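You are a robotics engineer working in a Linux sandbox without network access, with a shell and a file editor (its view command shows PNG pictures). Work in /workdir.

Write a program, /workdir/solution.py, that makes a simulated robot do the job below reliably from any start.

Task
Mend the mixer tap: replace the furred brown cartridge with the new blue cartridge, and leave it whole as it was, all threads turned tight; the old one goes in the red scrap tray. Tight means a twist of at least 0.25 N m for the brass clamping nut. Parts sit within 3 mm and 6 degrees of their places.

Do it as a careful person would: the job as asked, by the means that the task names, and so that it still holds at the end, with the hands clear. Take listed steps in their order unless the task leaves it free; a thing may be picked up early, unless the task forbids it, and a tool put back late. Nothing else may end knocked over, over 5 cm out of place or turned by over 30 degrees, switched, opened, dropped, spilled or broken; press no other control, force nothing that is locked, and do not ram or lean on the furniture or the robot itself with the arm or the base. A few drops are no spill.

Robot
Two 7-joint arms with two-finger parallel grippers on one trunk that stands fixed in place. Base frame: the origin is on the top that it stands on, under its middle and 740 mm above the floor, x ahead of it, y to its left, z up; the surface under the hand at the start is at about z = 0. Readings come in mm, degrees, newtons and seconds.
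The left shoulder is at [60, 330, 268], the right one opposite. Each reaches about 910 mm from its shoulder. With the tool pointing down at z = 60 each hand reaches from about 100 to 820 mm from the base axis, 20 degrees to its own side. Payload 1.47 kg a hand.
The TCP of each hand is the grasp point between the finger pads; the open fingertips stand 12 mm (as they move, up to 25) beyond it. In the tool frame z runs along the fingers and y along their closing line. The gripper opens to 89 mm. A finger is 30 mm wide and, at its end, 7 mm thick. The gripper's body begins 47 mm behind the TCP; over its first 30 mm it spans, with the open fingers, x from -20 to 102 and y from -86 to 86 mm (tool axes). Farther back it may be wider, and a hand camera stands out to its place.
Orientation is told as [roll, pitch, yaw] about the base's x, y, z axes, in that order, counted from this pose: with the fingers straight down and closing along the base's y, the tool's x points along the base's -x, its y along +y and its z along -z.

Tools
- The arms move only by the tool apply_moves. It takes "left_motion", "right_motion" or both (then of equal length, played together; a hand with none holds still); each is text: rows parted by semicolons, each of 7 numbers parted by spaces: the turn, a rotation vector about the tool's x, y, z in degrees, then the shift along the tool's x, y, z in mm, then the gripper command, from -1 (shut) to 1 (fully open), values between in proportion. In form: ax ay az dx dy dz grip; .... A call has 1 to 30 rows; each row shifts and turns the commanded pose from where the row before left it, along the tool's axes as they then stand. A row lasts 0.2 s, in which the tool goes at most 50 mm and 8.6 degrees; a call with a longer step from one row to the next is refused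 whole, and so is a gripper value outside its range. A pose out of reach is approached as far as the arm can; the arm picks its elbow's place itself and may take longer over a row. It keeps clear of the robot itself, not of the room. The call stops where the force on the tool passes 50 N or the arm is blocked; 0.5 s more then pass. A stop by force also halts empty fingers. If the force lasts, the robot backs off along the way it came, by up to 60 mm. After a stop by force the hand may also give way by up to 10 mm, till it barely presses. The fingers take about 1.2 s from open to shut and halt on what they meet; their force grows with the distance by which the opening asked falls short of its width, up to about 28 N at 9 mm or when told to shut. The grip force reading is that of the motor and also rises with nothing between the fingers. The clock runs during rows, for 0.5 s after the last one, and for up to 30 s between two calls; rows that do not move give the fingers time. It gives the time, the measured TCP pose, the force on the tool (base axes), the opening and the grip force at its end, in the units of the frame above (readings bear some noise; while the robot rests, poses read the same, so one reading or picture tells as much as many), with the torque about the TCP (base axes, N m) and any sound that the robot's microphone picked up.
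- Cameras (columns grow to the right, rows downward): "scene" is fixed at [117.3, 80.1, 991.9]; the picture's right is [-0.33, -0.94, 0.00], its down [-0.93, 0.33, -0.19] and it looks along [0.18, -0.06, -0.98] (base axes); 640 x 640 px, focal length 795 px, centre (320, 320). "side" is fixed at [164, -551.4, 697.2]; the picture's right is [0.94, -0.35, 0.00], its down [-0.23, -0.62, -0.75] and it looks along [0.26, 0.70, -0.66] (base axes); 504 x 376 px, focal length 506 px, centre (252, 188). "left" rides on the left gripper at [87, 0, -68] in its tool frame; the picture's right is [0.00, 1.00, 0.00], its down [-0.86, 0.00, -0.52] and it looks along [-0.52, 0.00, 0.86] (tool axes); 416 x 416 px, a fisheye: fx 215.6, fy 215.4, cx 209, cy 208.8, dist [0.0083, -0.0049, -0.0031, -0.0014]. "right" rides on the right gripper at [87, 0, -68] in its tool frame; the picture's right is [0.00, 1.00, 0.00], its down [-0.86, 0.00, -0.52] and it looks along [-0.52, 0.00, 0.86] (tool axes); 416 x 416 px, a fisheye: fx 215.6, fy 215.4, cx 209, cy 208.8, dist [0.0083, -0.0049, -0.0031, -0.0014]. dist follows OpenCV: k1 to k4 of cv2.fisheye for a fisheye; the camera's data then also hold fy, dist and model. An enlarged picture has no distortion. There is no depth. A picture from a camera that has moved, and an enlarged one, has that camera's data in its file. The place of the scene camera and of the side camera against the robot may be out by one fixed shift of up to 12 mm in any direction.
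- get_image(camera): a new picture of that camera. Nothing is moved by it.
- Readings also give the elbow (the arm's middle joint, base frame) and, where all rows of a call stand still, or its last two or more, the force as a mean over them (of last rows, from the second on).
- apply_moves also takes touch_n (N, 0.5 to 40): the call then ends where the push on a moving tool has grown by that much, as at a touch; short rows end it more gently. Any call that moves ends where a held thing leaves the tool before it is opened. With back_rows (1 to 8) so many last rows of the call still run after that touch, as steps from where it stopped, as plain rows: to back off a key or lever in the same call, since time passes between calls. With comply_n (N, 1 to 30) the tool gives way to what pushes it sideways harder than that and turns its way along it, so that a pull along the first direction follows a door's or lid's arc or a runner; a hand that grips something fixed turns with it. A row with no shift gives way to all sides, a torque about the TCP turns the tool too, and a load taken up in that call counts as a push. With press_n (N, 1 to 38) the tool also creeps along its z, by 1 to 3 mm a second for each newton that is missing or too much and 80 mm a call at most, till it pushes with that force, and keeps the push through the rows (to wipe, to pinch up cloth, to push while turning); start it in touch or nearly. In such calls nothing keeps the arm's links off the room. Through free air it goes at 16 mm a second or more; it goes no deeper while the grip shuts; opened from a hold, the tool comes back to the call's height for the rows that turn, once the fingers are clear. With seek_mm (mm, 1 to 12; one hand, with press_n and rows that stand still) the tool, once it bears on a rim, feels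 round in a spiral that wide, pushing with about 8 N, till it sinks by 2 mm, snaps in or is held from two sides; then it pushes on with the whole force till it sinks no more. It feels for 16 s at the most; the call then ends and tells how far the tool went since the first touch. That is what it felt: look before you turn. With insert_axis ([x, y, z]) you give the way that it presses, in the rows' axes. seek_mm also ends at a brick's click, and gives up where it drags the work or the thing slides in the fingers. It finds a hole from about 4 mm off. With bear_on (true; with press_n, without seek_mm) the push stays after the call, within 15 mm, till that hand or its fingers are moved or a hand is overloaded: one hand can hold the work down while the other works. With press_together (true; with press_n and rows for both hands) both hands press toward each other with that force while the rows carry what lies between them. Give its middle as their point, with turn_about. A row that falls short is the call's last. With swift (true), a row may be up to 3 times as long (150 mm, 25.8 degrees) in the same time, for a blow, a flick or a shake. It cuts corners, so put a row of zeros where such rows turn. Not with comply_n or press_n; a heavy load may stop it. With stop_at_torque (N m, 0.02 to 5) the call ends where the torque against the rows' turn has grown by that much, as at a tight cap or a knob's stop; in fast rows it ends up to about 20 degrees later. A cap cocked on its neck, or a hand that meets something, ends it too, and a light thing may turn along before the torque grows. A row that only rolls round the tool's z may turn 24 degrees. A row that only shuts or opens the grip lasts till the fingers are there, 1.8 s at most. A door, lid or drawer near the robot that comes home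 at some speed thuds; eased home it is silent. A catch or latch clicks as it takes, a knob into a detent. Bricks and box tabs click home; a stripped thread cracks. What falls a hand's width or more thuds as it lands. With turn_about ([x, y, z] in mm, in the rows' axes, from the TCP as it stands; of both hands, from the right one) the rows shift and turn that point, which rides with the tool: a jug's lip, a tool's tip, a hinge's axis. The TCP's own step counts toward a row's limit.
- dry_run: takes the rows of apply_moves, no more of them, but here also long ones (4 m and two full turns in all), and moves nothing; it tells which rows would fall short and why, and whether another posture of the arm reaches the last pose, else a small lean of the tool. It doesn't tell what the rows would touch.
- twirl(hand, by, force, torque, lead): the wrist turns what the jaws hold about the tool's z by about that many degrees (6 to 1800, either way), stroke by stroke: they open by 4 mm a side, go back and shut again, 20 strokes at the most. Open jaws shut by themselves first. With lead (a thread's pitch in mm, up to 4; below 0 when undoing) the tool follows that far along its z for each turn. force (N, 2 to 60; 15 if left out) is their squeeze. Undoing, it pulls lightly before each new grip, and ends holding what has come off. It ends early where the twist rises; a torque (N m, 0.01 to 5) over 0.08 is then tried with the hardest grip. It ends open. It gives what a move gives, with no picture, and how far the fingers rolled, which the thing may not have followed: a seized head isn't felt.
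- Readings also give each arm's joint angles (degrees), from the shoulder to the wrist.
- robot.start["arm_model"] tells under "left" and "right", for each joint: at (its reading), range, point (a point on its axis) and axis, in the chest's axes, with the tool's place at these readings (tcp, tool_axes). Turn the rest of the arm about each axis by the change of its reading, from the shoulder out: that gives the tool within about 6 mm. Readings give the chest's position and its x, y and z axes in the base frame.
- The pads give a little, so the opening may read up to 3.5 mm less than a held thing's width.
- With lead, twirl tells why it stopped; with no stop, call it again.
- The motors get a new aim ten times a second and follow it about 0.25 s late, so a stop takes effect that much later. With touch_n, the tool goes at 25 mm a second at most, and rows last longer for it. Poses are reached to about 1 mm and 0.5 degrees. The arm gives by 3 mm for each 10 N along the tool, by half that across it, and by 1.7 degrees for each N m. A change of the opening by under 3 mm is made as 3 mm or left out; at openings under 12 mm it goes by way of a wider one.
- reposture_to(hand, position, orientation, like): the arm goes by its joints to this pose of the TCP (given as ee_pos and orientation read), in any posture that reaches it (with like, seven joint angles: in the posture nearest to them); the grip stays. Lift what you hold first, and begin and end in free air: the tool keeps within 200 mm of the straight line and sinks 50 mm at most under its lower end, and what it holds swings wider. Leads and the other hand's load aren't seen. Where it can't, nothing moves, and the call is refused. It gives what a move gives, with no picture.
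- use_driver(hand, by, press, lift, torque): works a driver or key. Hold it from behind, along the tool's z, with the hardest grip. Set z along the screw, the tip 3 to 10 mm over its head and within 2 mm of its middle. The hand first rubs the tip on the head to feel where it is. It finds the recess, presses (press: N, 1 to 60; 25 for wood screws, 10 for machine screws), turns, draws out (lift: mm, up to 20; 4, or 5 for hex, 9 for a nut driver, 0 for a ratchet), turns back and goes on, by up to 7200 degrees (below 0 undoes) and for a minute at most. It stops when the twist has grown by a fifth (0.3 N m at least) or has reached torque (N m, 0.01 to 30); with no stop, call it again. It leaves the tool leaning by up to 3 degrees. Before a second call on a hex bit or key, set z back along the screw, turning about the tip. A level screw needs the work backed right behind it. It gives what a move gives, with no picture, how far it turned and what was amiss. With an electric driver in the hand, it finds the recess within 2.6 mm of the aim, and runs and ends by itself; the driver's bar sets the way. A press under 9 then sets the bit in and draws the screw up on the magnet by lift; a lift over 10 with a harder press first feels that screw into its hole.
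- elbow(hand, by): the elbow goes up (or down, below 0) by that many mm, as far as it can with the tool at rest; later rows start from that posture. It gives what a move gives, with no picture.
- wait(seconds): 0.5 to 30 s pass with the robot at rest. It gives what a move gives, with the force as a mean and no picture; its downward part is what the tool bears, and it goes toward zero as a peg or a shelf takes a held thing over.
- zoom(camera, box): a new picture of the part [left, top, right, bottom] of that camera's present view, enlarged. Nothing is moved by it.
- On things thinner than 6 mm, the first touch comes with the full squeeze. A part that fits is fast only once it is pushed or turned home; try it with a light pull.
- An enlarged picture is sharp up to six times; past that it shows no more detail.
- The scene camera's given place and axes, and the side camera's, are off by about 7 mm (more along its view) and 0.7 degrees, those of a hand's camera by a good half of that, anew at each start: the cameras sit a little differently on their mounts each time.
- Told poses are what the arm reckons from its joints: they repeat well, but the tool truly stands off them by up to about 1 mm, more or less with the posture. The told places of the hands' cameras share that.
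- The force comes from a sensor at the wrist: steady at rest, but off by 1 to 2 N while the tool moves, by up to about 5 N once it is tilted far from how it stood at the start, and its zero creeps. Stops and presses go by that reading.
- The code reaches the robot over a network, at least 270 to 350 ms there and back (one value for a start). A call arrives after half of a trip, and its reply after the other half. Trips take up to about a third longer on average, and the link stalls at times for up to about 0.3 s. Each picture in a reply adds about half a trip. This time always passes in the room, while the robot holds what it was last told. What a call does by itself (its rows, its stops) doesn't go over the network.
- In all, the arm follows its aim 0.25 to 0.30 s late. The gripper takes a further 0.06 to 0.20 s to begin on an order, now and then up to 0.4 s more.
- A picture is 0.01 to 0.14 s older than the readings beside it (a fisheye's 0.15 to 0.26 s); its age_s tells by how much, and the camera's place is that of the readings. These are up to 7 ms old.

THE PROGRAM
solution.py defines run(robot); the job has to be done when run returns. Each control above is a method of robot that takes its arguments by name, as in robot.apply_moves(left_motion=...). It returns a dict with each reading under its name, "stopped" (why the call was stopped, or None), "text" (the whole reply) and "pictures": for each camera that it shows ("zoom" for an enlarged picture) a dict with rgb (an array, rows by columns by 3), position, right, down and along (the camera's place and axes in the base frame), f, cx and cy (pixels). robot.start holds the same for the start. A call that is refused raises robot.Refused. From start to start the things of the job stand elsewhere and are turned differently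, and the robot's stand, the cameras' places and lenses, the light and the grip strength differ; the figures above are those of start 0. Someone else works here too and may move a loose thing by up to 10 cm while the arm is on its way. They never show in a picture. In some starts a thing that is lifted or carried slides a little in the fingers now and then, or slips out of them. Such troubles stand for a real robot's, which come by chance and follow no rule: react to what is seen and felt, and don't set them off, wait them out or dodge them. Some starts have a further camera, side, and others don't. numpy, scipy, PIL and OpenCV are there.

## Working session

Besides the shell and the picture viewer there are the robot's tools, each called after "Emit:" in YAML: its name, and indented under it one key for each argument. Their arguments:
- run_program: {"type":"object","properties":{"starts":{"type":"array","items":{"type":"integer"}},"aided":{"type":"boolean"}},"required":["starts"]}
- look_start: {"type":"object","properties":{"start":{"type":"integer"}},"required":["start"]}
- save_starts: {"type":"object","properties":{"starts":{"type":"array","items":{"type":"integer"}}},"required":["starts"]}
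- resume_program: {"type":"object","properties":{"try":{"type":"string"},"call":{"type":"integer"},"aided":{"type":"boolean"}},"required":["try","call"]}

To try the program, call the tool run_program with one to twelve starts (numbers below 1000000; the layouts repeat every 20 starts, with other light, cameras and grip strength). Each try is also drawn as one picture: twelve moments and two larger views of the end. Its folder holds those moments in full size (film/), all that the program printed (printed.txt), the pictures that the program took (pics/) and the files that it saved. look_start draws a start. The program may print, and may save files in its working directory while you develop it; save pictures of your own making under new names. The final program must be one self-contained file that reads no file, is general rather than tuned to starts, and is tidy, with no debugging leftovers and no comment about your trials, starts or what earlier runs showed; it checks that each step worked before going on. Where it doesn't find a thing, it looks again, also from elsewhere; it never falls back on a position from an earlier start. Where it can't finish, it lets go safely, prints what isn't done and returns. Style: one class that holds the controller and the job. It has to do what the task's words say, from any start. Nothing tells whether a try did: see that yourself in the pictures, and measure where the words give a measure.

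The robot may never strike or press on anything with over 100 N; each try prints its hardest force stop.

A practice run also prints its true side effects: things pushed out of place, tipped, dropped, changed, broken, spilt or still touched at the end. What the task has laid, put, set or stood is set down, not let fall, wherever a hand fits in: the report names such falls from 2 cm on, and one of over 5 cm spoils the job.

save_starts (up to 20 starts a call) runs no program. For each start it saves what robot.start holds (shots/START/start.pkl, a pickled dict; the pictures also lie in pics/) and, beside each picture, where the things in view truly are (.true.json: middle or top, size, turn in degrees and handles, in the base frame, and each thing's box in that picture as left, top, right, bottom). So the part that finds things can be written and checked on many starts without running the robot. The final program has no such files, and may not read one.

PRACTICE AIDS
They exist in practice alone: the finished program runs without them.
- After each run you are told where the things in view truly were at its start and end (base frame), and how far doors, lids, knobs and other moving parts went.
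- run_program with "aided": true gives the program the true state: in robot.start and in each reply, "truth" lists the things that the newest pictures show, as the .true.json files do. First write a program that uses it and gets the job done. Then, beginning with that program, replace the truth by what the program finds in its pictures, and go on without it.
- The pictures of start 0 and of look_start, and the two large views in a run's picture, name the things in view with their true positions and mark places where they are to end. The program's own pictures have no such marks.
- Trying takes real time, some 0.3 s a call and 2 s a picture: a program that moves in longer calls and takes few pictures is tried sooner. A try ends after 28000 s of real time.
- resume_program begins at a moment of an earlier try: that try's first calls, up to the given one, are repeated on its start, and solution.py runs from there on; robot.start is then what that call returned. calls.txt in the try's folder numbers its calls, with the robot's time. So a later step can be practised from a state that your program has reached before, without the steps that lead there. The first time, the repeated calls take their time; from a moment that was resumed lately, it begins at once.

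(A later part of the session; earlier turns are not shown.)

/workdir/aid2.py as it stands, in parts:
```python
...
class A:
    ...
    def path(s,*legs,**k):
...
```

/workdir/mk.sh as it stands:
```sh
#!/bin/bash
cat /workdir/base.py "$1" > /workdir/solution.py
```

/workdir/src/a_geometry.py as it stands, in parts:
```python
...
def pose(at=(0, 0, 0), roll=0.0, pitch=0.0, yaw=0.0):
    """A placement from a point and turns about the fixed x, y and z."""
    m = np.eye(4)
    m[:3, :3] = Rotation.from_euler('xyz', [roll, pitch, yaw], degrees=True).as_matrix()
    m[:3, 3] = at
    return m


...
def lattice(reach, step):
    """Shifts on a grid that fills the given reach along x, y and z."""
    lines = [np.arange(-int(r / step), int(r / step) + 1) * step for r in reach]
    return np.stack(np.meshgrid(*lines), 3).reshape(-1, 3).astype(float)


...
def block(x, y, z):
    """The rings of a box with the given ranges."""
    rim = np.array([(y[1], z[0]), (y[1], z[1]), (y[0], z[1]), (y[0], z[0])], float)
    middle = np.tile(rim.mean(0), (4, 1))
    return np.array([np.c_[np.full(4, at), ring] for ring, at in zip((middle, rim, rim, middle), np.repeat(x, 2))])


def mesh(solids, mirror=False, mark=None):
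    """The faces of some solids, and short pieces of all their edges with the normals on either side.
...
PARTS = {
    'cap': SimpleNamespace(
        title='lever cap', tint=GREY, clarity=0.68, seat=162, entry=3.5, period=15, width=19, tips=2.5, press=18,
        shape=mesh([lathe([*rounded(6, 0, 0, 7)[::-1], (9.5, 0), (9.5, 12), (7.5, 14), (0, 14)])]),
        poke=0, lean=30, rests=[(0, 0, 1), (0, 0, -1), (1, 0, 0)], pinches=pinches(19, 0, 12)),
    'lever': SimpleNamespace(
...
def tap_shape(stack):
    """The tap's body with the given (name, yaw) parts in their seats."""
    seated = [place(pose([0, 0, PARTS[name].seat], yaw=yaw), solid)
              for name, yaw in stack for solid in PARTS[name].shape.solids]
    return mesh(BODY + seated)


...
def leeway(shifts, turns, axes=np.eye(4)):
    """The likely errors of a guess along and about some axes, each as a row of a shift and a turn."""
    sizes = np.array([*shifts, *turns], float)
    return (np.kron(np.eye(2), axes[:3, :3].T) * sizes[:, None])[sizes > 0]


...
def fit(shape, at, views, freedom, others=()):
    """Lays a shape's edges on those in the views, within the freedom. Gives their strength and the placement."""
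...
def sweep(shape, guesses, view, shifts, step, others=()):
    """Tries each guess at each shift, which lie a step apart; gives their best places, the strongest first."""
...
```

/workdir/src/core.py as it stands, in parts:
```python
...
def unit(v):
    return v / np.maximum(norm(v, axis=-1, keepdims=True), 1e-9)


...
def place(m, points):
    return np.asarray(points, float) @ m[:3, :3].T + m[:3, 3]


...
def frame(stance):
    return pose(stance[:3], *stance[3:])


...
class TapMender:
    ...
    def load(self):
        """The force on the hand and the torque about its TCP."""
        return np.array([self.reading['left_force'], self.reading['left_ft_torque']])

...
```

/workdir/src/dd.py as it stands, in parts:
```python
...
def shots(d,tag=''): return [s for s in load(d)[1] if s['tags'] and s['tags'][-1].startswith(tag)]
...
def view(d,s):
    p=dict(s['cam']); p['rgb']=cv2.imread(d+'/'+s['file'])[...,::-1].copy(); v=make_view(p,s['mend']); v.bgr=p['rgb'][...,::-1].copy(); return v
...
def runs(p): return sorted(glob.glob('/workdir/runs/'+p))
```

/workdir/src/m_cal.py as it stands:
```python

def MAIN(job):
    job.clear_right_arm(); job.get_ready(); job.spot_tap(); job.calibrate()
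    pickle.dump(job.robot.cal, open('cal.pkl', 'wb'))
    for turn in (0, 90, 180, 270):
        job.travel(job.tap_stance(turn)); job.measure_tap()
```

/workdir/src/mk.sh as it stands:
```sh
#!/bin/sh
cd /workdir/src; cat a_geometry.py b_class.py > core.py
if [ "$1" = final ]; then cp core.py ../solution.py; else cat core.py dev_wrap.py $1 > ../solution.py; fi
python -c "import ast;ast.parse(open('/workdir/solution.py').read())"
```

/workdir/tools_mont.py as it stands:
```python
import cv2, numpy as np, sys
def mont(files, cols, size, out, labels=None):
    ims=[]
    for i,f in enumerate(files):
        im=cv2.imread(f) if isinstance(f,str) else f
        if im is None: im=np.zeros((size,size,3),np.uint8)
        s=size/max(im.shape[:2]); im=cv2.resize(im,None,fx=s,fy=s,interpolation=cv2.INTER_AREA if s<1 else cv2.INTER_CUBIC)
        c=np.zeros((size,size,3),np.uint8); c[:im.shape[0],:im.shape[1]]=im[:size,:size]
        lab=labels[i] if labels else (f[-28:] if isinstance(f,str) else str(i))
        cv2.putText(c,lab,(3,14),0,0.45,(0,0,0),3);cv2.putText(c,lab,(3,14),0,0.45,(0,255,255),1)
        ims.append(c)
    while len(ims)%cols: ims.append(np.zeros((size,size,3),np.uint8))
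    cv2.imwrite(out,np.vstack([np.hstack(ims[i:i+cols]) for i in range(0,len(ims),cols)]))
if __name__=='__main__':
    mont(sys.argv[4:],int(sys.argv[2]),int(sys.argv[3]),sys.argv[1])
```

```bash
cd /workdir/src; sed -n 420,800p b_class.py; cat dev_wrap.py
```

```text
        return credit(found), settled(shape, found[1], relief)

    def leads(self, name, near, view, before, anywhere):
        """Spots in reach that have a part's colour, have changed since the survey and, unless anywhere, are free."""
        score = np.exp(-norm(view.tint - PARTS[name].tint, axis=2) ** 2 / 0.3 ** 2)
        if name != 'new':
            tone, beside = view.tone - np.median(view.tone - before.tone, (0, 1)), np.ones((3, 3))
            change = np.maximum(tone - cv2.dilate(before.tone, beside), cv2.erode(before.tone, beside) - tone).max(2)
            score = np.clip(change / 0.25 - 0.3, 0, 1) * (score + 0.2)
        known = [(PARTS['dome'].shape, self.tap @ pose([0, 0, z])) for z in (82, 135)]
        known.append((PARTS['lever'].shape, self.tap @ pose([0, 0, PARTS['lever'].seat])))
        known += [(PARTS[other].shape, at) for other, at in self.places.items() if other != name and not anywhere]
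        pixels, shows = level_pixels(view, BOARD_TOP + 12)
        shows &= (self.ground < 100) & (norm(GRID - SHOULDER, axis=2) < 690)
        score = sample((score * (1 - covered_by(view, known))).astype(np.float32), pixels) * shows
        return peaks(cv2.GaussianBlur(score, (0, 0), 4) / (1 + norm(GRID - near, axis=2) / 400), 45, 0.05, 4)

    def search(self, name, near, best):
        """Looks for a part from every lookout, to better the best find so far, first near a spot."""
        good, tried = 0.65 * PARTS[name].clarity, []
        for anywhere in (False, True):
            for stance, before in sorted(self.lookouts, key=lambda lookout: norm(lookout[0][:2] - near)):
                self.travel(stance, OPEN)
                for spot in self.leads(name, near, self.look(), before, anywhere):
                    if all(norm(spot - other) > 20 for other in tried):
                        tried.append(spot)
                        with suppress(LookupError):
                            best = max(best, self.examine(name, spot), key=lambda found: found[0])
                        if best[0] > good:
                            return best[1]
            at = self.find_on_tap(name) if not anywhere and name not in self.stack else None
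            if at is not None:
                return at
        if best[0] < 0.7 * good:
            raise LookupError(f'the {PARTS[name].title} was not found')
        return best[1]

    def find(self, name):
        """Where a loose part is now: it is looked for where it was last, then everywhere."""
        part, last = PARTS[name], self.places.get(name)
        near = self.tap[:2, 3] if last is None else place(last, part.shape.middle)[:2]
        worth, at = 0.0, None
        if last is not None and self.over_tap(last):
            at = self.find_on_tap(name)
            worth = float(at is not None)
        elif last is not None:
            worth, at = self.examine(name, near, yaw_of(last))
        self.places[name] = at if worth > 0.65 * part.clarity else self.search(name, near, (worth, at))
        return self.places[name]

    def measure_grasp(self):
        """Measures how the held part sits in the fingers."""
        part, hand = PARTS[self.held], frame(self.seen)
        shape, expected = part.shape, hand @ self.grasp
        pivot = place(expected, [0, 0, shape.middle[2]])
        view = self.look_closely(pivot, max(shape.size[1:]) / 2 + 13)
        others = [(pads(round(self.reading['left_finger_gap'])), hand)]
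        keyed = part.period == 360
        guesses = [nudge(expected, hand[:3, 3] - 10 * hand[:3, 2], np.r_[0, 0, 0, swing * hand[:3, 1]]) @ pose(yaw=turn)
                   for swing in range(-40, 41, 8) for turn in (range(-24, 25, 8) if keyed else [0])]
        guesses = sweep(shape, guesses, view, lattice((9, 0, 18), 1.5) @ hand[:3, :3].T, 1.5, others)[:3]
        freedom = np.vstack([leeway((1.5, 0.4, 3), (0.5, 3, 0), hand), leeway((0, 0, 0), (0, 0, 6 * keyed), expected)])
        worth, at = best_fits(shape, [expected, *guesses], [view], freedom, others)[0]
        worth, at = fit(shape, at, [view], 0.4 * freedom, others)
        if worth > 0.55 * part.clarity:
            self.grasp = inv(hand) @ at
        return worth > 0.55 * part.clarity

    # ------------------------------------------------------------ handling

    def choose_grip(self, name, at):
        """A grip that is free and in reach, as (part in hand, width, whether it is the plain one)."""
        part = PARTS[name]
        turns = sorted(np.arange(-180, 180, 60 if name == 'nut' else 15), key=abs)
        if name == 'lever':
            turns = [turn for turn in turns if abs(np.sin(np.radians(turn))) < 0.55]
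        plain = [(plain_grip(part, turn), part.width) for turn in turns] if tilt_of(at) < 25 else []
        for ground in (self.ground, self.bare):
            free, crowded = self.relief(name, ground), self.relief(ground=ground)
            for is_plain in (True, False):
                asked = []
                for grasp, width in plain if is_plain else other_grips(part, at, self.rng):
                    stance, before = stance_of(at @ inv(grasp)), stance_of(at @ inv(grasp) @ pose([0, 0, 35]))
                    if (len(asked) > 40 or any(np.abs(stance - other)[3:].max() < 12 for other in asked)
                            or headroom(self.swept(stance, opening(width)), free) < 0.8
                            or headroom(self.swept(before, opening(width)), crowded) < 0.8):
                        continue
                    asked.append(stance)
                    if self.reaches(before, stance):
                        return grasp, width, is_plain
        raise LookupError(f'the hand can\'t get at the {part.title}')

    def pick_up(self, name):
        """Finds a part, grips it and frees it; tells whether it is held in the plain grip."""
        at = self.find(name)
        grasp, width, is_plain = self.choose_grip(name, at)
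        stance, before = stance_of(at @ inv(grasp)), stance_of(at @ inv(grasp) @ pose([0, 0, 35]))
        self.travel(before, opening(width))
        self.move(stance, step=5, touch_n=5)
        if norm(self.aim[:3] - stance[:3]) < 4:
            self.jaws(0)
        if self.gap or abs(self.reading['left_finger_gap'] - width) > 4.5:
            self.jaws(opening(width))
            self.move(before, step=15)
            raise LookupError(f'the fingers missed the {PARTS[name].title}')
        self.held, self.grasp = name, grasp
        del self.places[name]
        if name == 'nut' and self.over_tap(at):
            self.unscrew(PARTS['nut'].seat + THREAD - place(inv(self.tap), at[:3, 3])[2])
        elif self.move(raised(self.aim, 10), step=2) or self.reading['left_force'][2] < -12:
            self.move(stance, step=2)
            self.let_go()
            raise LookupError(f'the {PARTS[name].title} would not come up')
        return is_plain

    def let_go(self):
        """Opens the fingers and draws them back off the part."""
        self.let_loose()
        self.jaws(min(opening(self.reading['left_finger_gap']), OPEN))
        self.move(stance_of(frame(self.aim) @ pose([0, 0, 35])), step=12)

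    def landing(self, spots):
        """A free and reachable stance that has the held part just on the floor at one of the spots."""
        part, width = PARTS[self.held], self.reading['left_finger_gap']
        lean = best_lean(part, self.grasp, width)[1]
        relief, asked = self.relief(), 0
        for spot in spots:
            floor = relief[cells(spot)]
            for yaw in sorted([self.aim[5], *range(15, 300, 15)], key=lambda yaw: abs(yaw - self.aim[5])):
                stance = np.array([0, 0, 0, *lean, yaw])
                stance[:2] = spot - place(frame(stance) @ self.grasp, part.shape.middle)[:2]
                stance[2] = floor - self.swept(stance, opening(width))[:, 2].min()
                points = self.swept(stance, opening(width))
                if headroom(points, np.where(relief > floor + 1, relief + 8, 0)) < -0.5 or asked > 60:
                    continue
                asked += 1
                if self.reaches(raised(stance, 20), stance):
                    return spot, stance
        raise LookupError(f'there is no room to set the {part.title} down')

    def set_down(self, spots):
        """Sets the held part down by touch at one of the spots, as near to upright as the grip allows."""
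        spot, stance = self.landing(spots)
        self.travel(raised(stance, 95))
        measured = self.measure_grasp()
        spot, stance = self.landing([spot, *spots])
        self.travel(raised(stance, 20 if measured else 50))
        self.move(raised(stance, -15), step=3, touch_n=3)
        if measured and self.aim[2] > stance[2] + 14:
            self.ground[norm(GRID - spot, axis=2) < 15] = self.aim[2] - stance[2] + BOARD_TOP
            raise LookupError(f'something lies where the {PARTS[self.held].title} was to go')
        self.let_go()

    def fetch(self, name):
        """Gets a part into the plain grip, moving it and standing it up first if need be."""
        for _ in range(7):
            if self.pick_up(name):
                return
            self.set_down(self.free_spots())
            self.get_ready()
        raise LookupError(f'the {PARTS[name].title} could not be stood up')

    def regrip(self, by):
        """Lets go of the nut, turns the hand by a whole number of its flats and takes it again."""
        name, self.held = self.held, None
        to = np.array([*self.tap[:2, 3], self.seen[2], 0, 0, self.aim[5] + by])
        self.jaws(62)
        self.spin(by, step=20)
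        self.move(to)
        rest = self.twist()
        self.held = name
        self.jaws(0)
        return rest

    def twist(self, count=1):
        """The torque about the upright."""
        readings = [self.reading] + [self.robot.wait(seconds=0.5) for _ in range(count - 1)]
        return float(np.median([reading['left_ft_torque'][2] for reading in readings]))

    def unscrew(self, depth):
        """Turns the gripped nut out of some depth of thread, and on until a light pull takes it up."""
        left = 360 * depth / PITCH + 120 if depth > 1 else 0
        if depth > THREAD - 1:
            self.spin(12, step=3)
        for _ in range(9):
            if left <= 0:
                if not self.move(raised(self.aim, 5), step=0.7, touch_n=7):
                    return
                left = 240
            if self.aim[5] > 180:
                self.regrip(-60 * int((self.aim[5] + 15) / 60))
            by = min(max(left, 30), 305 - self.aim[5])
            left = 0 if self.spin(by, rise=by * PITCH / 360, stop_at_torque=0.3) else left - by
        self.let_go()
        raise LookupError('the nut would not come off')

    def screw_tight(self):
        """Runs the nut down its thread and pulls it tight."""
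        rest, turned = 0.0, 0.0
        for _ in range(10):
            if self.aim[5] < 60:
                rest = self.regrip(60 * int((310 - self.aim[5]) / 60))
            start = self.aim[5]
            near_seat = turned + start > 360 * THREAD / PITCH - 90
            stopped = self.spin(10 - start, step=10 if near_seat else 13, press_n=4, stop_at_torque=0.35)
            for step in range(16 if stopped else 0):
                twist = self.twist(5) - rest
                if twist > TIGHT:
                    return
                if step > 5 and twist < 0.12:
                    break
                self.spin(-1.5)
            turned += start - self.aim[5]
        self.let_go()
        raise LookupError('the nut did not come tight')

    def seat_stance(self, name, height):
        """The stance that holds the part on the tap's axis, turned as it belongs, with its foot at a height."""
        part = PARTS[name]
        yaw, wish = (self.nut_yaw + 17, 280) if name == 'nut' else (0, self.tap_stance()[5])
        stances = [stance_of(self.tap @ pose([0, 0, height], yaw=yaw + turn) @ inv(self.grasp))
                   for turn in np.arange(0, 360, part.period)]
        return min(stances, key=lambda stance: abs(stance[5] - wish))

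    def feel_in(self, name, seated):
        """Lowers the held part by touch toward its seat, edging off any rim; tells whether it has gone on."""
        for _ in range(7):
            unloaded = self.load()
            self.move(np.array([*self.aim[:2], seated[2] - 4, *seated[3:]]), step=3, touch_n=4)
            rim = self.aim[2]
            if rim < seated[2] + PARTS[name].entry:
                return True
            self.play([[0] * 6] * 5, self.aim, press_n=7, comply_n=2)
            if self.aim[2] > rim - 2.5:
                # A cover bears on the side that it has to go to, a cartridge on the other.
                force, torque = self.load() - unloaded
                x, y, _ = 1000 * torque - np.cross(frame(self.seen)[:3, :3] @ self.grasp[:3, 3], force)
                hop = (0.7 if name in COVERS else -0.7) * unit(np.array([-y, x]))
                self.move(self.aim + [*hop, 3, 0, 0, 0], step=3)
        return False

    def enter(self, name):
        """Lines the held part up over the tap and lowers it on; where that fails it measures anew."""
        part, top = PARTS[name], self.stack_top()
        for _ in range(3):
            self.travel(self.seat_stance(name, top + 40))
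            measured = self.measure_grasp()
            offset = place(self.grasp, [0, 0, part.tips]) - [0, 0, -fingertip(part.width)]
            if not measured or tilt_of(self.grasp) > 15 or norm(offset) > 9:
                raise LookupError(f'the {part.title} sits badly in the fingers')
            self.measure_tap()
            for height in (top + 14, top + 5):
                self.move(self.seat_stance(name, height), step=12)
            if self.feel_in(name, self.seat_stance(name, part.seat)):
                return
        raise LookupError(f'the {part.title} would not go on')

    def poke(self, name):
        """Pushes a snap fit home with the fingertips on its top."""
        part = PARTS[name]
        on_top = self.tap_stance(height=part.seat + part.shape.size[2] + fingertip(part.poke))
        self.travel(raised(on_top, 12), part.poke)
        self.move(raised(on_top, -12), step=3, touch_n=4)
        self.press(32)
        self.move(raised(on_top, 35), step=12)

    def misfit(self, name):
        """How far a part just let go of stands above its seat; without end if it is askew or not there."""
        part, at = PARTS[name], self.find_on_tap(name)
        if at is None:
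            return np.inf
        self.places[name] = at
        at = inv(self.tap) @ at
        askew = tilt_of(at) > 4.5 or norm(at[:2, 3]) > 2.5 or (part.period == 360 and abs(yaw_of(at)) > 5.5)
        return np.inf if askew else at[2, 3] - part.seat

    # ------------------------------------------------------------ steps

    def take_off(self, name):
        """Takes a cover off the tap and parks it on the board."""
        self.unseat(name)
        self.fetch(name)
        self.set_down(self.free_spots())

    def unseat(self, name):
        if name in self.stack:
            self.places[name] = self.tap @ pose([0, 0, PARTS[name].seat], yaw=self.stack.pop(name))
            if name == 'nut':
                self.nut_yaw = yaw_of(inv(self.tap) @ self.find('nut'))

    def scrap(self, name):
        """Sees to it that the old cartridge ends up in the tray."""
        if name in self.stack or name in self.fallen or not self.in_tray(name):
            self.fallen.discard(name)
            self.unseat(name)
            self.fetch(name)
            self.find_tray()
            self.set_down([place(self.tray, [x, 0, 0])[:2] for x in (0, 15, -15)])
            if not self.in_tray(name):
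                raise LookupError(f'the {PARTS[name].title} is not in the tray')

    def in_tray(self, name):
        self.find_tray()
        x, y, z = place(inv(self.tray) @ self.find(name), PARTS[name].shape.middle)
        return abs(x) < 42 and abs(y) < 32 and z < 55

    def put_on(self, name):
        """Fits a part to the tap and checks that it is home."""
        part = PARTS[name]
        self.fetch(name)
        self.enter(name)
        if name == 'nut':
            self.screw_tight()
        snapped = name != 'nut' and self.press(part.press)
        self.let_go()
        high = self.misfit(name)
        if part.poke is not None and high < part.entry and (not snapped or high > 1.5):
            self.poke(name)
            high = self.misfit(name)
        if high > 2.0:
            raise LookupError(f'the {part.title} is not home')
        self.stack[name] = round(yaw_of(inv(self.tap) @ self.places.pop(name))) % 60 if name == 'nut' else 0

    def empty_hand(self):
        """Puts down whatever is still held, on the board if it can; a part that is on the tap is left there."""
        if self.held:
            part, at = PARTS[self.held], frame(self.seen) @ self.grasp
            if self.over_tap(at) and at[2, 3] < part.seat + part.entry:
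                self.let_go()
        if self.held:
            try:
                self.set_down(self.free_spots())
            except (LookupError, self.robot.Refused):
                if self.held:
                    self.move(raised(self.aim, -250), step=5, touch_n=3)
                    self.let_go()

    def persist(self, step, name):
        """Repeats a step until it has worked."""
        for again in range(8):
            try:
                self.empty_hand()
                if again:
                    self.get_ready()
                return step(name)
            except (LookupError, self.robot.Refused) as trouble:
                print(f'Trying again: {trouble}.')
        raise RuntimeError('it went wrong too often')

    def run(self):
        steps = ([('find the new cartridge', self.find, 'new')]
                 + [(f'take off the {PARTS[name].title}', self.take_off, name) for name in COVERS]
                 + [('put the old cartridge in the tray', self.scrap, 'old')]
                 + [(f'fit the {PARTS[name].title}', self.put_on, name) for name in ('new', *COVERS[::-1])]
                 + [('check the tray', self.scrap, 'old')])
        try:
            self.clear_right_arm()
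            self.get_ready()
            self.spot_tap()
            self.calibrate()
            self.survey()
            while steps:
                self.persist(*steps[0][1:])
                steps.pop(0)
            print('The tap is mended and the old cartridge is in the tray.')
        except (RuntimeError, LookupError, self.robot.Refused) as trouble:
            print(f'Stopped: {trouble}. Not done: {"; ".join(words for words, *_ in steps)}.')
        try:
            self.empty_hand()
            self.move(raised(self.aim, max(300 - self.aim[2], 0)))
        except (LookupError, self.robot.Refused) as trouble:
            print(f'The hand could not be drawn clear: {trouble}.')


def run(robot):
    TapMender(robot).run()


# ================= development wrapper =================
import pickle, time, traceback
np.set_printoptions(suppress=True, precision=1, linewidth=250)
KEY = dict(cap='lever cap', lever='tap lever', ring='ring', dome='dome', nut='nut', old='brown', new='blue', tray='tray', body='tap body')


class Spy:
    def __init__(self, robot):
        self.r = robot; self.start = robot.start; self.Refused = robot.Refused
        self.truth = {}; self.n = 0; self.shots = []; self.owner = None; self.tags = []; self.out = open('log.txt', 'w'); self.calls = []
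        self.take(robot.start)

    def take(self, r):
        for t in r.get('truth', []):
            if 'centre' in t:
                for n, key in KEY.items():
                    if key in t['name']: self.truth[n] = dict(t, n=self.n)

    def say(self, *a):
        print('%4d' % self.n, '  ' * len(self.tags), *a, file=self.out, flush=True)

    def __getattr__(self, name):
        def call(**k):
            self.n += 1
            r = getattr(self.r, name)(**k); self.take(r); o = self.owner
            self.calls.append((self.n, name, k, {a: v for a, v in r.items() if a not in ('pictures', 'truth')}, list(self.tags)))
            for cam, p in (r.get('pictures') or {}).items():
                f = '%04d_%s.jpg' % (self.n, '_'.join(self.tags[-2:]))
                f = f[:-4] + '.png'; cv2.imwrite(f, p['rgb'][..., ::-1])
                self.shots.append(dict(file=f, n=self.n, tags=list(self.tags), cam={a: v for a, v in p.items() if a != 'rgb'}, seen=o.seen.copy(), gap=o.reading['left_finger_gap'],
                                       truth=dict(self.truth), held=o.held, grasp=o.grasp, mend=o.mend, tap=o.tap, stack=dict(o.stack), places=dict(o.places), tray=o.tray))
            if name == 'apply_moves':
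                heard = [x for x in r['text'].split('\n') if x.startswith('heard') or 'out of reach' in x]
                opts = {a: v for a, v in k.items() if 'motion' not in a}
                if heard or r['stopped'] or opts:
                    self.say('.', opts, r['left_ee_pos'], r['left_orientation'], 'F', r['left_force'], 'Tz', r['left_ft_torque'][2], 'gap', r['left_finger_gap'], (r['stopped'] or '').split('): ')[-1][:40], heard or '')
            return r
        return call


def true_error(spy, name, at):
    t = spy.truth.get(name)
    if t is None: return ''
    c = place(at, PARTS[name].shape.middle); p = PARTS[name]
    yaw = (yaw_of(at) - (t['yaw'] - 90) + p.period / 2) % p.period - p.period / 2 if p.period > 15 and t['tilt'] < 30 else 0
    return 'at %s tilt %.0f | ERR %s yaw %.0f truetilt %s age %d' % (c, tilt_of(at), c - t['centre'], yaw, t['tilt'], spy.n - t['n'])


def traced(name, after=None):
    def method(self, *a, **k):
        spy = self.robot; label = a[0] if a and isinstance(a[0], str) else (self.held or '')
        spy.tags.append(name + (('-' + label) if label else '')); t = time.process_time()
        if after is None: spy.say(name, label, 't', self.reading['t'])
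        try:
            r = getattr(TapMender, name)(self, *a, **k)
            if after: spy.say(name, label, after(self, r, *a), '(%.1fs)' % (time.process_time() - t))
            return r
        except Exception as e:
            spy.say('!!', name, label, repr(e)); raise
        finally:
            spy.tags.pop()
    return method


_fit = fit
WORTH = [0]
def fit(*a, **k):
    r = _fit(*a, **k); WORTH[0] = r[0]; return r
_best = best_fits
def best_fits(*a, **k):
    r = _best(*a, **k); WORTH[0] = r[0][0]; return r


def tap_error(s):
    t = s.robot.truth.get('body')
    if t is None: return ''
    return '%s yaw %.1f | true %s %s' % (s.tap[:3, 3], yaw_of(s.tap), t['centre'], t['yaw'])


class Dev(TapMender):
    for _n in ('take_off', 'scrap', 'put_on', 'set_down', 'search', 'enter', 'get_ready', 'poke', 'unscrew', 'screw_tight'): locals()[_n] = traced(_n)
    spot_tap = traced('spot_tap', lambda s, r: 'w %.2f %s' % (WORTH[0], tap_error(s)))
    calibrate = traced('calibrate', lambda s, r: '%s %s' % (s.mend[:3, 3], tap_error(s)))
    survey = traced('survey', lambda s, r: (np.savez_compressed('maps.npz', ground=s.ground, board=s.board), 'tray', None if s.tray is None else s.tray[:3, 3], s.robot.truth.get('tray', {}).get('centre'))[1:])
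    find_tray = traced('find_tray', lambda s, r: (s.tray[:3, 3], round(yaw_of(s.tray)), s.robot.truth.get('tray', {}).get('centre'), s.robot.truth.get('tray', {}).get('yaw')))
    measure_tap = traced('measure_tap', lambda s, r: 'w %.2f %s' % (WORTH[0], tap_error(s)))
    find_on_tap = traced('find_on_tap', lambda s, r, n: 'w %.2f ' % WORTH[0] + ('NONE' if r is None else 'rel %s ' % (inv(s.tap) @ r)[:3, 3] + true_error(s.robot, n, r)))
    examine = traced('examine', lambda s, r, n, spot, *a: 'spot %s w %.2f ' % (spot, r[0]) + ('NONE true %s %s' % (s.robot.truth.get(n, {}).get('centre'), s.robot.truth.get(n, {}).get('tilt')) if r[1] is None else true_error(s.robot, n, r[1])))
    measure_grasp = traced('measure_grasp', lambda s, r: '%s w %.2f rel %s tilt %.1f yaw %.0f ' % (r, WORTH[0], s.grasp[:3, 3], tilt_of(s.grasp), yaw_of(s.grasp)) + true_error(s.robot, s.held, frame(s.seen) @ s.grasp))
    choose_grip = traced('choose_grip', lambda s, r, n, at: 'plain %s width %s stance %s' % (r[2], r[1], stance_of(at @ inv(r[0]))) + ('' if r[2] else ' lean %s' % (best_lean(PARTS[n], r[0], r[1]),)))
    landing = traced('landing', lambda s, r, *a: r[1])
    misfit = traced('misfit', lambda s, r, n: '%.1f true %s' % (r, s.robot.truth.get(n, {}).get('foot_top_z')))
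    twist = traced('twist', lambda s, r, *a: '%.2f yaw %.1f' % (r, s.seen[5]))


def run(robot):
    spy = Spy(robot); job = spy.owner = Dev(spy)
    try:
        MAIN(job)
    except Exception:
        spy.say(traceback.format_exc()); print(traceback.format_exc()[-600:])
    finally:
        spy.say('END t', job.reading['t'], 'cpu', round(time.process_time()))
        pickle.dump((spy.calls, spy.shots), open('log.pkl', 'wb'))


def MAIN(job):
    job.run()
```

```bash
cd /workdir; for d in runs/022_start*; do echo "--- $d"; grep -E 'calibrate|measure_tap|spot_tap' $d/log.txt | cut -c1-200; done; cat runs/022_start44/log.txt | cut -c1-200 | head -30
```

```text
--- runs/022_start20
   5    spot_tap  w 0.63 [306.3 136.1   0. ] yaw 179.1 | true [281.0, 135.0, 52.0] -90.0 (3.1s)
  20    calibrate  [-2.  -0.6 -4.3] [304.4 134.8  -0.2] yaw 179.1 | true [281.0, 135.0, 52.0] -90.0 (1.4s)
  22    measure_tap  w 0.71 [304.6 134.6  -0.2] yaw -179.9 | true [281.0, 135.0, 52.0] -90.0 (0.4s)
  24    measure_tap  w 0.47 [304.2 134.9  -0.2] yaw -179.2 | true [281.0, 135.0, 52.0] -90.0 (0.4s)
  26    measure_tap  w 0.56 [304.5 134.8  -0.2] yaw -179.3 | true [281.0, 135.0, 52.0] -90.0 (0.4s)
  28    measure_tap  w 0.49 [304.5 134.8  -0.2] yaw -179.9 | true [281.0, 135.0, 52.0] -90.0 (0.4s)
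--- runs/022_start22
   5    spot_tap  w 0.61 [302.  188.7   0. ] yaw -180.0 | true [281.0, 185.0, 52.0] -90.0 (3.2s)
  20    calibrate  [-2.  -0.3  0.5] [304.5 185.7   0.1] yaw -180.0 | true [281.0, 185.0, 52.0] -90.0 (1.4s)
  22    measure_tap  w 0.66 [304.2 186.1   0.1] yaw 179.9 | true [281.0, 185.0, 52.0] -90.0 (0.4s)
  24    measure_tap  w 0.46 [304.5 185.9   0.1] yaw -179.1 | true [281.0, 185.0, 52.0] -90.0 (0.5s)
  26    measure_tap  w 0.55 [304.8 185.7   0.1] yaw 179.5 | true [281.0, 185.0, 52.0] -90.0 (0.4s)
  28    measure_tap  w 0.42 [304.3 186.2   0.1] yaw 178.8 | true [281.0, 185.0, 52.0] -90.0 (0.4s)
--- runs/022_start23
   5    spot_tap  w 0.62 [254.7  82.1   0. ] yaw -179.7 | true [231.0, 85.0, 52.0] -90.0 (3.1s)
  20    calibrate  [ 1.1  0.1 -1.8] [254.6  85.9   0.1] yaw -179.7 | true [231.0, 85.0, 52.0] -90.0 (1.4s)
  22    measure_tap  w 0.66 [254.1  86.4   0.1] yaw -179.7 | true [231.0, 85.0, 52.0] -90.0 (0.4s)
  24    measure_tap  w 0.45 [254.1  85.9   0.1] yaw -178.6 | true [231.0, 85.0, 52.0] -90.0 (0.5s)
  26    measure_tap  w 0.57 [254.1  86.2   0.1] yaw 179.8 | true [231.0, 85.0, 52.0] -90.0 (0.4s)
  28    measure_tap  w 0.40 [253.9  85.6   0.1] yaw 178.7 | true [231.0, 85.0, 52.0] -90.0 (0.4s)
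--- runs/022_start29
   5    spot_tap  w 0.62 [302.6 131.6   0. ] yaw -179.9 | true [281.0, 135.0, 52.0] -90.0 (2.9s)
  20    calibrate  [-0.3 -0.   2.5] [305.  134.    0.4] yaw -179.9 | true [281.0, 135.0, 52.0] -90.0 (1.4s)
  22    measure_tap  w 0.68 [304.6 134.    0.4] yaw -180.0 | true [281.0, 135.0, 52.0] -90.0 (0.4s)
  24    measure_tap  w 0.44 [305.  134.    0.4] yaw -180.0 | true [281.0, 135.0, 52.0] -90.0 (0.4s)
  26    measure_tap  w 0.58 [305.  133.7   0.4] yaw -179.6 | true [281.0, 135.0, 52.0] -90.0 (0.3s)
  28    measure_tap  w 0.47 [305.3 134.2   0.4] yaw 178.8 | true [281.0, 135.0, 52.0] -90.0 (0.4s)
--- runs/022_start37
   5    spot_tap  w 0.60 [257.   91.7   0. ] yaw -178.8 | true [231.0, 85.0, 52.0] -90.0 (2.9s)
  20    calibrate  [-3.5 -3.4 -1.2] [254.8  86.3  -0.7] yaw -178.8 | true [231.0, 85.0, 52.0] -90.0 (1.4s)
  22    measure_tap  w 0.66 [255.3  86.3  -0.7] yaw -179.9 | true [231.0, 85.0, 52.0] -90.0 (0.5s)
  24    measure_tap  w 0.42 [255.1  86.4  -0.7] yaw -179.0 | true [231.0, 85.0, 52.0] -90.0 (0.5s)
  26    measure_tap  w 0.51 [255.1  86.8  -0.7] yaw 179.7 | true [231.0, 85.0, 52.0] -90.0 (0.4s)
  28    measure_tap  w 0.42 [254.7  86.2  -0.7] yaw -180.0 | true [231.0, 85.0, 52.0] -90.0 (0.4s)
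--- runs/022_start39
   5    spot_tap  w 0.62 [301.5 131.9   0. ] yaw -179.3 | true [281.0, 135.0, 52.0] -90.0 (3.3s)
  20    calibrate  [-0.2  0.   0.9] [305.1 134.6   0.1] yaw -179.3 | true [281.0, 135.0, 52.0] -90.0 (1.4s)
  22    measure_tap  w 0.67 [304.8 134.7   0.1] yaw 179.8 | true [281.0, 135.0, 52.0] -90.0 (0.4s)
  24    measure_tap  w 0.43 [305.  134.9   0.1] yaw -179.8 | true [281.0, 135.0, 52.0] -90.0 (0.4s)
  26    measure_tap  w 0.56 [304.9 134.4   0.1] yaw -179.7 | true [281.0, 135.0, 52.0] -90.0 (0.5s)
  28    measure_tap  w 0.44 [305.4 134.3   0.1] yaw 178.6 | true [281.0, 135.0, 52.0] -90.0 (0.4s)
--- runs/022_start40
   5    spot_tap  w 0.66 [301.2 135.1   0. ] yaw 179.5 | true [281.0, 135.0, 52.0] -90.0 (3.0s)
  20    calibrate  [-0.  -0.5  0.9] [304.7 134.9   0.4] yaw 179.5 | true [281.0, 135.0, 52.0] -90.0 (1.4s)
  22    measure_tap  w 0.68 [304.2 134.9   0.4] yaw -179.9 | true [281.0, 135.0, 52.0] -90.0 (0.4s)
  24    measure_tap  w 0.45 [304.4 135.1   0.4] yaw -179.0 | true [281.0, 135.0, 52.0] -90.0 (0.4s)
  26    measure_tap  w 0.58 [304.7 134.7   0.4] yaw -179.5 | true [281.0, 135.0, 52.0] -90.0 (0.3s)
  28    measure_tap  w 0.47 [304.4 134.8   0.4] yaw 179.1 | true [281.0, 135.0, 52.0] -90.0 (0.4s)
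--- runs/022_start41
   5    spot_tap  w 0.64 [300.9 135.6   0. ] yaw 179.2 | true [281.0, 135.0, 52.0] -90.0 (3.4s)
  20    calibrate  [-1.4  0.7  2.6] [305.8 135.1   0.1] yaw 179.2 | true [281.0, 135.0, 52.0] -90.0 (1.4s)
  22    measure_tap  w 0.70 [305.2 134.9   0.1] yaw 179.8 | true [281.0, 135.0, 52.0] -90.0 (0.4s)
  24    measure_tap  w 0.46 [305.5 134.8   0.1] yaw -179.2 | true [281.0, 135.0, 52.0] -90.0 (0.5s)
  26    measure_tap  w 0.58 [305.6 135.2   0.1] yaw -179.9 | true [281.0, 135.0, 52.0] -90.0 (0.5s)
  28    measure_tap  w 0.45 [305.6 135.2   0.1] yaw 178.6 | true [281.0, 135.0, 52.0] -90.0 (0.5s)
--- runs/022_start42
   5    spot_tap  w 0.64 [306.5 188.9   0. ] yaw -179.9 | true [281.0, 185.0, 52.0] -90.0 (3.9s)
  20    calibrate  [-1.8  3.7 -4.5] [305.  185.5   0.5] yaw -179.9 | true [281.0, 185.0, 52.0] -90.0 (1.3s)
  22    measure_tap  w 0.67 [305.  185.5   0.5] yaw -179.9 | true [281.0, 185.0, 52.0] -90.0 (0.4s)
  24    measure_tap  w 0.46 [304.5 185.5   0.5] yaw -179.9 | true [281.0, 185.0, 52.0] -90.0 (0.4s)
  26    measure_tap  w 0.52 [304.8 185.6   0.5] yaw 179.9 | true [281.0, 185.0, 52.0] -90.0 (0.4s)
  28    measure_tap  w 0.41 [304.8 185.3   0.5] yaw 179.3 | true [281.0, 185.0, 52.0] -90.0 (0.4s)
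--- runs/022_start43
   5    spot_tap  w 0.59 [252.6  89.2   0. ] yaw -179.7 | true [231.0, 85.0, 52.0] -90.0 (3.7s)
  20    calibrate  [-3.8  1.2  3.9] [254.8  84.9   0.6] yaw -179.7 | true [231.0, 85.0, 52.0] -90.0 (1.4s)
  22    measure_tap  w 0.66 [254.1  84.7   0.6] yaw -180.0 | true [231.0, 85.0, 52.0] -90.0 (0.4s)
  24    measure_tap  w 0.43 [254.6  84.7   0.6] yaw -179.4 | true [231.0, 85.0, 52.0] -90.0 (0.5s)
  26    measure_tap  w 0.55 [254.9  84.8   0.6] yaw 179.6 | true [231.0, 85.0, 52.0] -90.0 (0.4s)
  28    measure_tap  w 0.44 [254.6  84.8   0.6] yaw -179.8 | true [231.0, 85.0, 52.0] -90.0 (0.5s)
--- runs/022_start44
   5    spot_tap  w 0.64 [301.8 137.6   0. ] yaw 179.8 | true [281.0, 135.0, 52.0] -90.0 (3.9s)
  35    calibrate  [-2.9 -0.9  9.3] [304.4 135.1  -0.4] yaw 179.8 | true [281.0, 135.0, 52.0] -90.0 (2.8s)
  37    measure_tap  w 0.71 [304.3 134.8  -0.4] yaw -179.6 | true [281.0, 135.0, 52.0] -90.0 (0.4s)
  39    measure_tap  w 0.48 [304.6 135.1  -0.4] yaw -179.0 | true [281.0, 135.0, 52.0] -90.0 (0.5s)
  41    measure_tap  w 0.57 [304.3 135.   -0.4] yaw -179.1 | true [281.0, 135.0, 52.0] -90.0 (0.4s)
  43    measure_tap  w 0.44 [304.7 134.8  -0.4] yaw 179.3 | true [281.0, 135.0, 52.0] -90.0 (0.4s)
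--- runs/022_start45
   5    spot_tap  w 0.63 [303.6 185.1   0. ] yaw 179.4 | true [281.0, 185.0, 52.0] -90.0 (3.2s)
  20    calibrate  [ 1.5 -1.4  5.3] [304.6 184.9  -0.1] yaw 179.4 | true [281.0, 185.0, 52.0] -90.0 (1.3s)
  22    measure_tap  w 0.69 [304.3 185.1  -0.1] yaw -179.9 | true [281.0, 185.0, 52.0] -90.0 (0.4s)
  24    measure_tap  w 0.44 [304.7 184.8  -0.1] yaw -179.0 | true [281.0, 185.0, 52.0] -90.0 (0.4s)
  26    measure_tap  w 0.55 [304.6 184.8  -0.1] yaw 179.9 | true [281.0, 185.0, 52.0] -90.0 (0.5s)
  28    measure_tap  w 0.44 [305.1 184.7  -0.1] yaw -179.8 | true [281.0, 185.0, 52.0] -90.0 (0.4s)
   1    get_ready  t 0.0
   5    spot_tap  w 0.64 [301.8 137.6   0. ] yaw 179.8 | true [281.0, 135.0, 52.0] -90.0 (3.9s)
  20    == CAL [-2.87, 0.16, 7.23, 0.73, 0.06, 0.5, 304.69, 134.91, 1.11, 303.88, 133.62, 1.19] [[ -0.2  -0.2   0.6   1.   -0.    0.2   0.2   0.1  -1.4  -0.4]
 [ -0.5  26.   -0.2  10.7   0.2  -0.5   1.   -4.4  -0.3  11.5]
 [ -0.   -9.5   0.8 -11.7  -0.3   2.2   0.7  -0.1   0.3 -11.8]]
  35    == CAL [-2.86, -0.92, 9.28, 0.55, -0.01, -0.48, 304.41, 135.11, -0.42, 302.77, 135.21, 0.43] [[ 0.4 -0.  -0.2 -1.3  0.2 -0.1  0.3 -0.2 -0.6  3.7]
 [-1.3  0.4  0.2 -7.3  0.5 -0.7  0.9 -0.4  0.2  0.5]
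 [-1.2  1.1 -0.3  3.8 -1.   1.2 -0.7  0.6  0.1 -1.9]]
  35    calibrate  [-2.9 -0.9  9.3] [304.4 135.1  -0.4] yaw 179.8 | true [281.0, 135.0, 52.0] -90.0 (2.8s)
  37    measure_tap  w 0.71 [304.3 134.8  -0.4] yaw -179.6 | true [281.0, 135.0, 52.0] -90.0 (0.4s)
  39    measure_tap  w 0.48 [304.6 135.1  -0.4] yaw -179.0 | true [281.0, 135.0, 52.0] -90.0 (0.5s)
  41    measure_tap  w 0.57 [304.3 135.   -0.4] yaw -179.1 | true [281.0, 135.0, 52.0] -90.0 (0.4s)
  43    measure_tap  w 0.44 [304.7 134.8  -0.4] yaw 179.3 | true [281.0, 135.0, 52.0] -90.0 (0.4s)
  43  END t 71.9 cpu 9
```

```bash
cd /workdir; python - <<'E'
import json,glob
f=sorted(glob.glob('shots/*/pics/*scene.true.json'))[:1] or sorted(glob.glob('shots/*/*.true.json'))[:1]
print(f)
for t in json.load(open(f[0])) if isinstance(json.load(open(f[0])),list) else json.load(open(f[0])).get('things',[]):
    print({k:v for k,v in t.items() if k!='box'})
E
cat > /tmp/cal2.py <<'E'
import sys,pickle,glob
sys.path.insert(0,'/workdir/src')
from core import *
np.set_printoptions(suppress=True,precision=2,linewidth=200)
tops=np.array([(0,0,176.),(0,0,22.)])
R=[]
for f in sorted(glob.glob('/workdir/runs/022_start*/cal.pkl')):
    sights=pickle.load(open(f,'rb'))
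    def misses(x):
        mend, feet = frame(x[:6]), x[6:].reshape(2, 3)
        errors = np.array([place(inv(told @ mend), feet[k] + tops[k]) - seen for k, told, seen in sights])
        rays = unit(np.array([seen for *_, seen in sights]))
        errors -= 0.7 * rays * np.sum(errors * rays, 1, keepdims=True)
        return np.r_[errors.ravel() / 0.2, x[:3] / 6, x[3:6] / 0.6, x[8] / 0.5, (feet[1] - feet[0]) / 5]
    c=place(sights[0][1],sights[0][2])*[1,1,0]
    r=least_squares(misses,np.r_[np.zeros(6),c,c],loss='cauchy',f_scale=3)
    d=r.x[9:]-r.x[6:9]; R.append(d)
    print(f[-15:-8], r.x[:9], d, np.sum(np.abs(r.fun[:30])>5), np.sqrt(np.median(r.fun[:30]**2)))
print(np.median(R,0),np.std(R,0))
E
python /tmp/cal2.py
```

```text
['shots/0/pics/000_scene.true.json']
{'name': 'new blue cartridge', 'centre': [232.0, -4.0, 49.0], 'size': [30.0, 33.0, 78.0], 'yaw': 57.0, 'tilt': 0, 'foot_top_z': [10.0, 89.0]}
{'name': 'yellow limit ring', 'centre': [305.0, 135.0, 129.0], 'size': [36.0, 36.0, 12.0], 'yaw': -90.0, 'tilt': 0, 'foot_top_z': [123.0, 135.0]}
{'name': 'chrome dome cover', 'centre': [305.0, 135.0, 102.0], 'size': [55.0, 55.0, 40.0], 'yaw': -90.0, 'tilt': 0, 'foot_top_z': [82.0, 123.0]}
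{'name': 'chrome tap lever', 'centre': [276.0, 135.0, 152.0], 'size': [42.0, 99.0, 31.0], 'yaw': -90.0, 'tilt': 0, 'foot_top_z': [137.0, 168.0]}
{'name': 'black lever cap', 'centre': [305.0, 135.0, 169.0], 'size': [19.0, 19.0, 14.0], 'yaw': -90.0, 'tilt': 0, 'foot_top_z': [162.0, 176.0]}
{'name': 'red scrap tray', 'top': [231.0, -95.0, 14.0], 'size': [104.0, 84.0], 'yaw': 168.0}
{'name': 'red scrap tray', 'centre': [231.0, -95.0, 25.0], 'size': [110.0, 90.0, 30.0], 'yaw': 168.0, 'tilt': 0, 'foot_top_z': [10.0, 40.0]}
{'name': 'tap body', 'centre': [281.0, 135.0, 52.0], 'size': [130.0, 167.0, 84.0], 'yaw': -90.0, 'tilt': 0, 'foot_top_z': [10.0, 94.0]}
{'name': 'tap service board', 'centre': [340.0, 135.0, 5.0], 'size': [660.0, 280.0, 10.0], 'yaw': -90.0, 'tilt': 0, 'foot_top_z': [0.0, 10.0]}
{'name': 'tap leaflet', 'centre': [605.0, 80.0, 133.0], 'size': [420.0, 193.0, 265.0], 'yaw': -87.0, 'tilt': 0, 'foot_top_z': [0.0, 265.0]}
start20 [ -2.1   -0.84  -4.48   0.01   0.26  -0.73 304.42 134.84  -0.26] [-1.78 -0.03  2.28] 1 0.524861555350719
start22 [ -2.03  -0.59   0.33  -0.32  -0.13   0.27 304.59 185.75   0.03] [-2.16  0.07  1.39] 2 0.737581346079863
start23 [  0.99  -0.14  -1.99   0.09   0.44  -0.06 254.61  85.91  -0.  ] [-1.92  0.68  1.78] 0 0.31030657325613226
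start29 [ -0.34  -0.29   2.42   0.19  -0.05   0.42 305.01 134.06   0.34] [-1.95 -0.37  1.76] 1 0.5146659966882112
start37 [ -3.58  -3.68  -1.26  -0.18  -0.46  -0.03 254.88  86.24  -0.82] [-1.42  0.61  2.2 ] 1 0.5273566637296861
start39 [ -0.28  -0.27   0.83  -0.32   0.13   0.25 305.11 134.65   0.02] [-1.78 -0.09  1.67] 0 0.5618857558022238
start40 [ -0.08  -0.62   0.68  -0.3    0.02  -0.64 304.77 134.9    0.53] [-2.04 -0.06  0.86] 1 0.4038242824816865
start41 [ -1.46   0.5    2.5   -0.23   0.22  -0.29 305.81 135.12   0.09] [-1.86 -0.21  0.89] 1 0.862634442365988
start42 [ -1.92   3.36  -4.64   0.58  -0.36  -0.04 304.99 185.5    0.34] [-1.68  0.45  1.35] 1 0.7471409094931123
start43 [ -3.91   0.95   3.79   0.36  -0.17  -0.04 254.88  84.87   0.42] [-1.84  0.14  2.19] 0 0.6292050559284829
start44 [ -2.89  -1.2    9.16   0.45  -0.    -0.49 304.45 135.12  -0.49] [-1.72  0.11  1.49] 1 0.41189453319438524
start45 [  1.47  -1.75   5.22   0.08  -0.05  -0.53 304.69 184.96  -0.15] [-2.21  0.09  2.1 ] 2 0.5762122006549542
[-1.85  0.08  1.72] [0.21 0.3  0.47]
```

```bash
cd /workdir; cat src/dd.py; ls runs/022_start20 | head -40
```

```text
import sys,pickle,glob,time; sys.path.insert(0,'/workdir')
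from tools_mont import mont
from core import *
np.set_printoptions(suppress=True,precision=1,linewidth=220)
_c={}
def load(d):
    if d not in _c: _c[d]=pickle.load(open(d+'/log.pkl','rb'))
    return _c[d]
def shots(d,tag=''): return [s for s in load(d)[1] if s['tags'] and s['tags'][-1].startswith(tag)]
def shot(d,n): return [s for s in load(d)[1] if s['n']==n][0]
def view(d,s):
    p=dict(s['cam']); p['rgb']=cv2.imread(d+'/'+s['file'])[...,::-1].copy(); v=make_view(p,s['mend']); v.bgr=p['rgb'][...,::-1].copy(); return v
def draw(v,items,scale=1,others=()):
    im=cv2.resize(v.bgr,None,fx=scale,fy=scale,interpolation=cv2.INTER_CUBIC)
    for sh,at in items:
        P,S=outline(sh,at,v,others)
        for u in project(v,P): cv2.circle(im,tuple(int(round(q*16)) for q in (u+0.5)*scale-0.5),12,(255,0,255),-1,cv2.LINE_AA,4)
    return im
def runs(p): return sorted(glob.glob('/workdir/runs/'+p))
0005_spot_tap.png
0007_calibrate.png
0008_calibrate.png
0010_calibrate.png
0011_calibrate.png
0013_calibrate.png
0014_calibrate.png
0016_calibrate.png
0017_calibrate.png
0019_calibrate.png
0020_calibrate.png
0022_measure_tap.png
0024_measure_tap.png
0026_measure_tap.png
0028_measure_tap.png
cal.pkl
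calls.txt
film
film.png
log.pkl
log.txt
pics
printed.txt
solution.py
```

```bash
cd /workdir/src; ./mk.sh m_cal.py; cat > /tmp/cal3.py <<'E'
import sys
sys.path.insert(0,'/workdir/src')
from dd import *
np.set_printoptions(suppress=True,precision=2,linewidth=200)
from multiprocessing import Pool
def one(a):
    d,(x0,x1,y,z0,z1)=a
    plate=mesh([block((x0,x1),(-y,y),(z0,z1))])
    ss=shots(d,'calibrate')[:10]
    sights=[];W=[]
    for i,s in enumerate(ss):
        v=view(d,s); k=i%2
        shape,foot=[(PARTS['cap'].shape,162),(plate,0)][k]
        others=[(tap_shape(tuple(s['stack'].items())),s['tap'])]
        g=sweep(shape,[s['tap']@pose([0,0,foot])],v,lattice((22,22,0),1.2),1.2,others)[0]
        w,at=fit(shape,g,[v],leeway((2,2,3),(0,0,1)),others)
        if k: W.append(w)
        sights.append((k,v.at@inv(s['mend']),place(inv(v.at)@at,[0,0,shape.hull[:,2].max()])))
    tops=np.array([(0,0,176.),(0,0,z1)])
    def misses(x):
        mend, feet = frame(x[:6]), x[6:].reshape(2, 3)
        errors = np.array([place(inv(told @ mend), feet[k] + tops[k]) - seen for k, told, seen in sights])
        rays = unit(np.array([seen for *_, seen in sights]))
        errors -= 0.7 * rays * np.sum(errors * rays, 1, keepdims=True)
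        return np.r_[errors.ravel() / 0.2, x[:3] / 6, x[3:6] / 0.6, x[8] / 0.5, (feet[1] - feet[0]) / 5]
    c=place(sights[0][1],sights[0][2])*[1,1,0]
    r=least_squares(misses,np.r_[np.zeros(6),c,c],loss='cauchy',f_scale=3)
    return np.r_[r.x[9:]-r.x[6:9],np.mean(W),np.sum(np.abs(r.fun[:30])>5),np.sqrt(np.mean(np.minimum(r.fun[:30]**2,25))),r.x[8]]
if __name__=='__main__':
    with Pool(6) as p:
        for m in [(-60.5,56.8,64.6,10,22),(-60,60,65,10,22),(-59,59,64.5,10,22),(-60,60,65,10,24),(-59,59,64.5,10,24),(-58.5,58.5,63.5,10,24)]:
            R=np.array(p.map(one,[(d,m) for d in runs('022_*')]))
            print(m,np.median(R,0)[:3],R.std(0)[:3],R.mean(0)[3:],R[:,4])
E
nproc; OMP_NUM_THREADS=1 python /tmp/cal3.py
```

```text
2
(-60.5, 56.8, 64.6, 10, 22) [-1.89  0.02  1.72] [0.38 0.58 3.07] [0.76 1.17 1.43 0.06] [1. 2. 0. 1. 1. 0. 1. 1. 1. 0. 4. 2.]
(-60, 60, 65, 10, 22) [-0.27  0.03 -1.02] [0.25 0.34 0.35] [0.78 0.08 1.06 0.29] [0. 0. 0. 0. 1. 0. 0. 0. 0. 0. 0. 0.]
(-59, 59, 64.5, 10, 22) [-0.16  0.09  1.38] [0.22 0.28 2.63] [ 0.77  0.42  0.97 -0.  ] [1. 0. 0. 0. 0. 0. 0. 0. 0. 0. 4. 0.]
(-60, 60, 65, 10, 24) [-0.19  0.04 -2.83] [0.34 0.35 0.49] [0.76 0.33 1.07 0.21] [0. 0. 0. 0. 1. 0. 0. 0. 3. 0. 0. 0.]
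(-59, 59, 64.5, 10, 24) [-0.13  0.11 -0.4 ] [0.2  0.25 0.47] [ 0.76  0.08  0.86 -0.12] [1. 0. 0. 0. 0. 0. 0. 0. 0. 0. 0. 0.]
(-58.5, 58.5, 63.5, 10, 24) [-0.09  0.04  2.42] [0.21 0.32 2.9 ] [ 0.76  0.33  1.01 -0.32] [1. 0. 0. 0. 0. 0. 0. 0. 0. 0. 3. 0.]
```

```bash
cd /workdir/src; python - <<'E'
from dd import *
d='/workdir/runs/022_start44'
ims=[]
for s in shots(d,'calibrate')[1:10:2]+shots(d,'calibrate')[11:12]:
    v=view(d,s)
    ims.append(cv2.resize(v.bgr,(520,520)))
cv2.imwrite('/workdir/v/a.png',np.vstack([np.hstack(ims[:3]),np.hstack(ims[3:])]))
E
```

```text
(no output)
```

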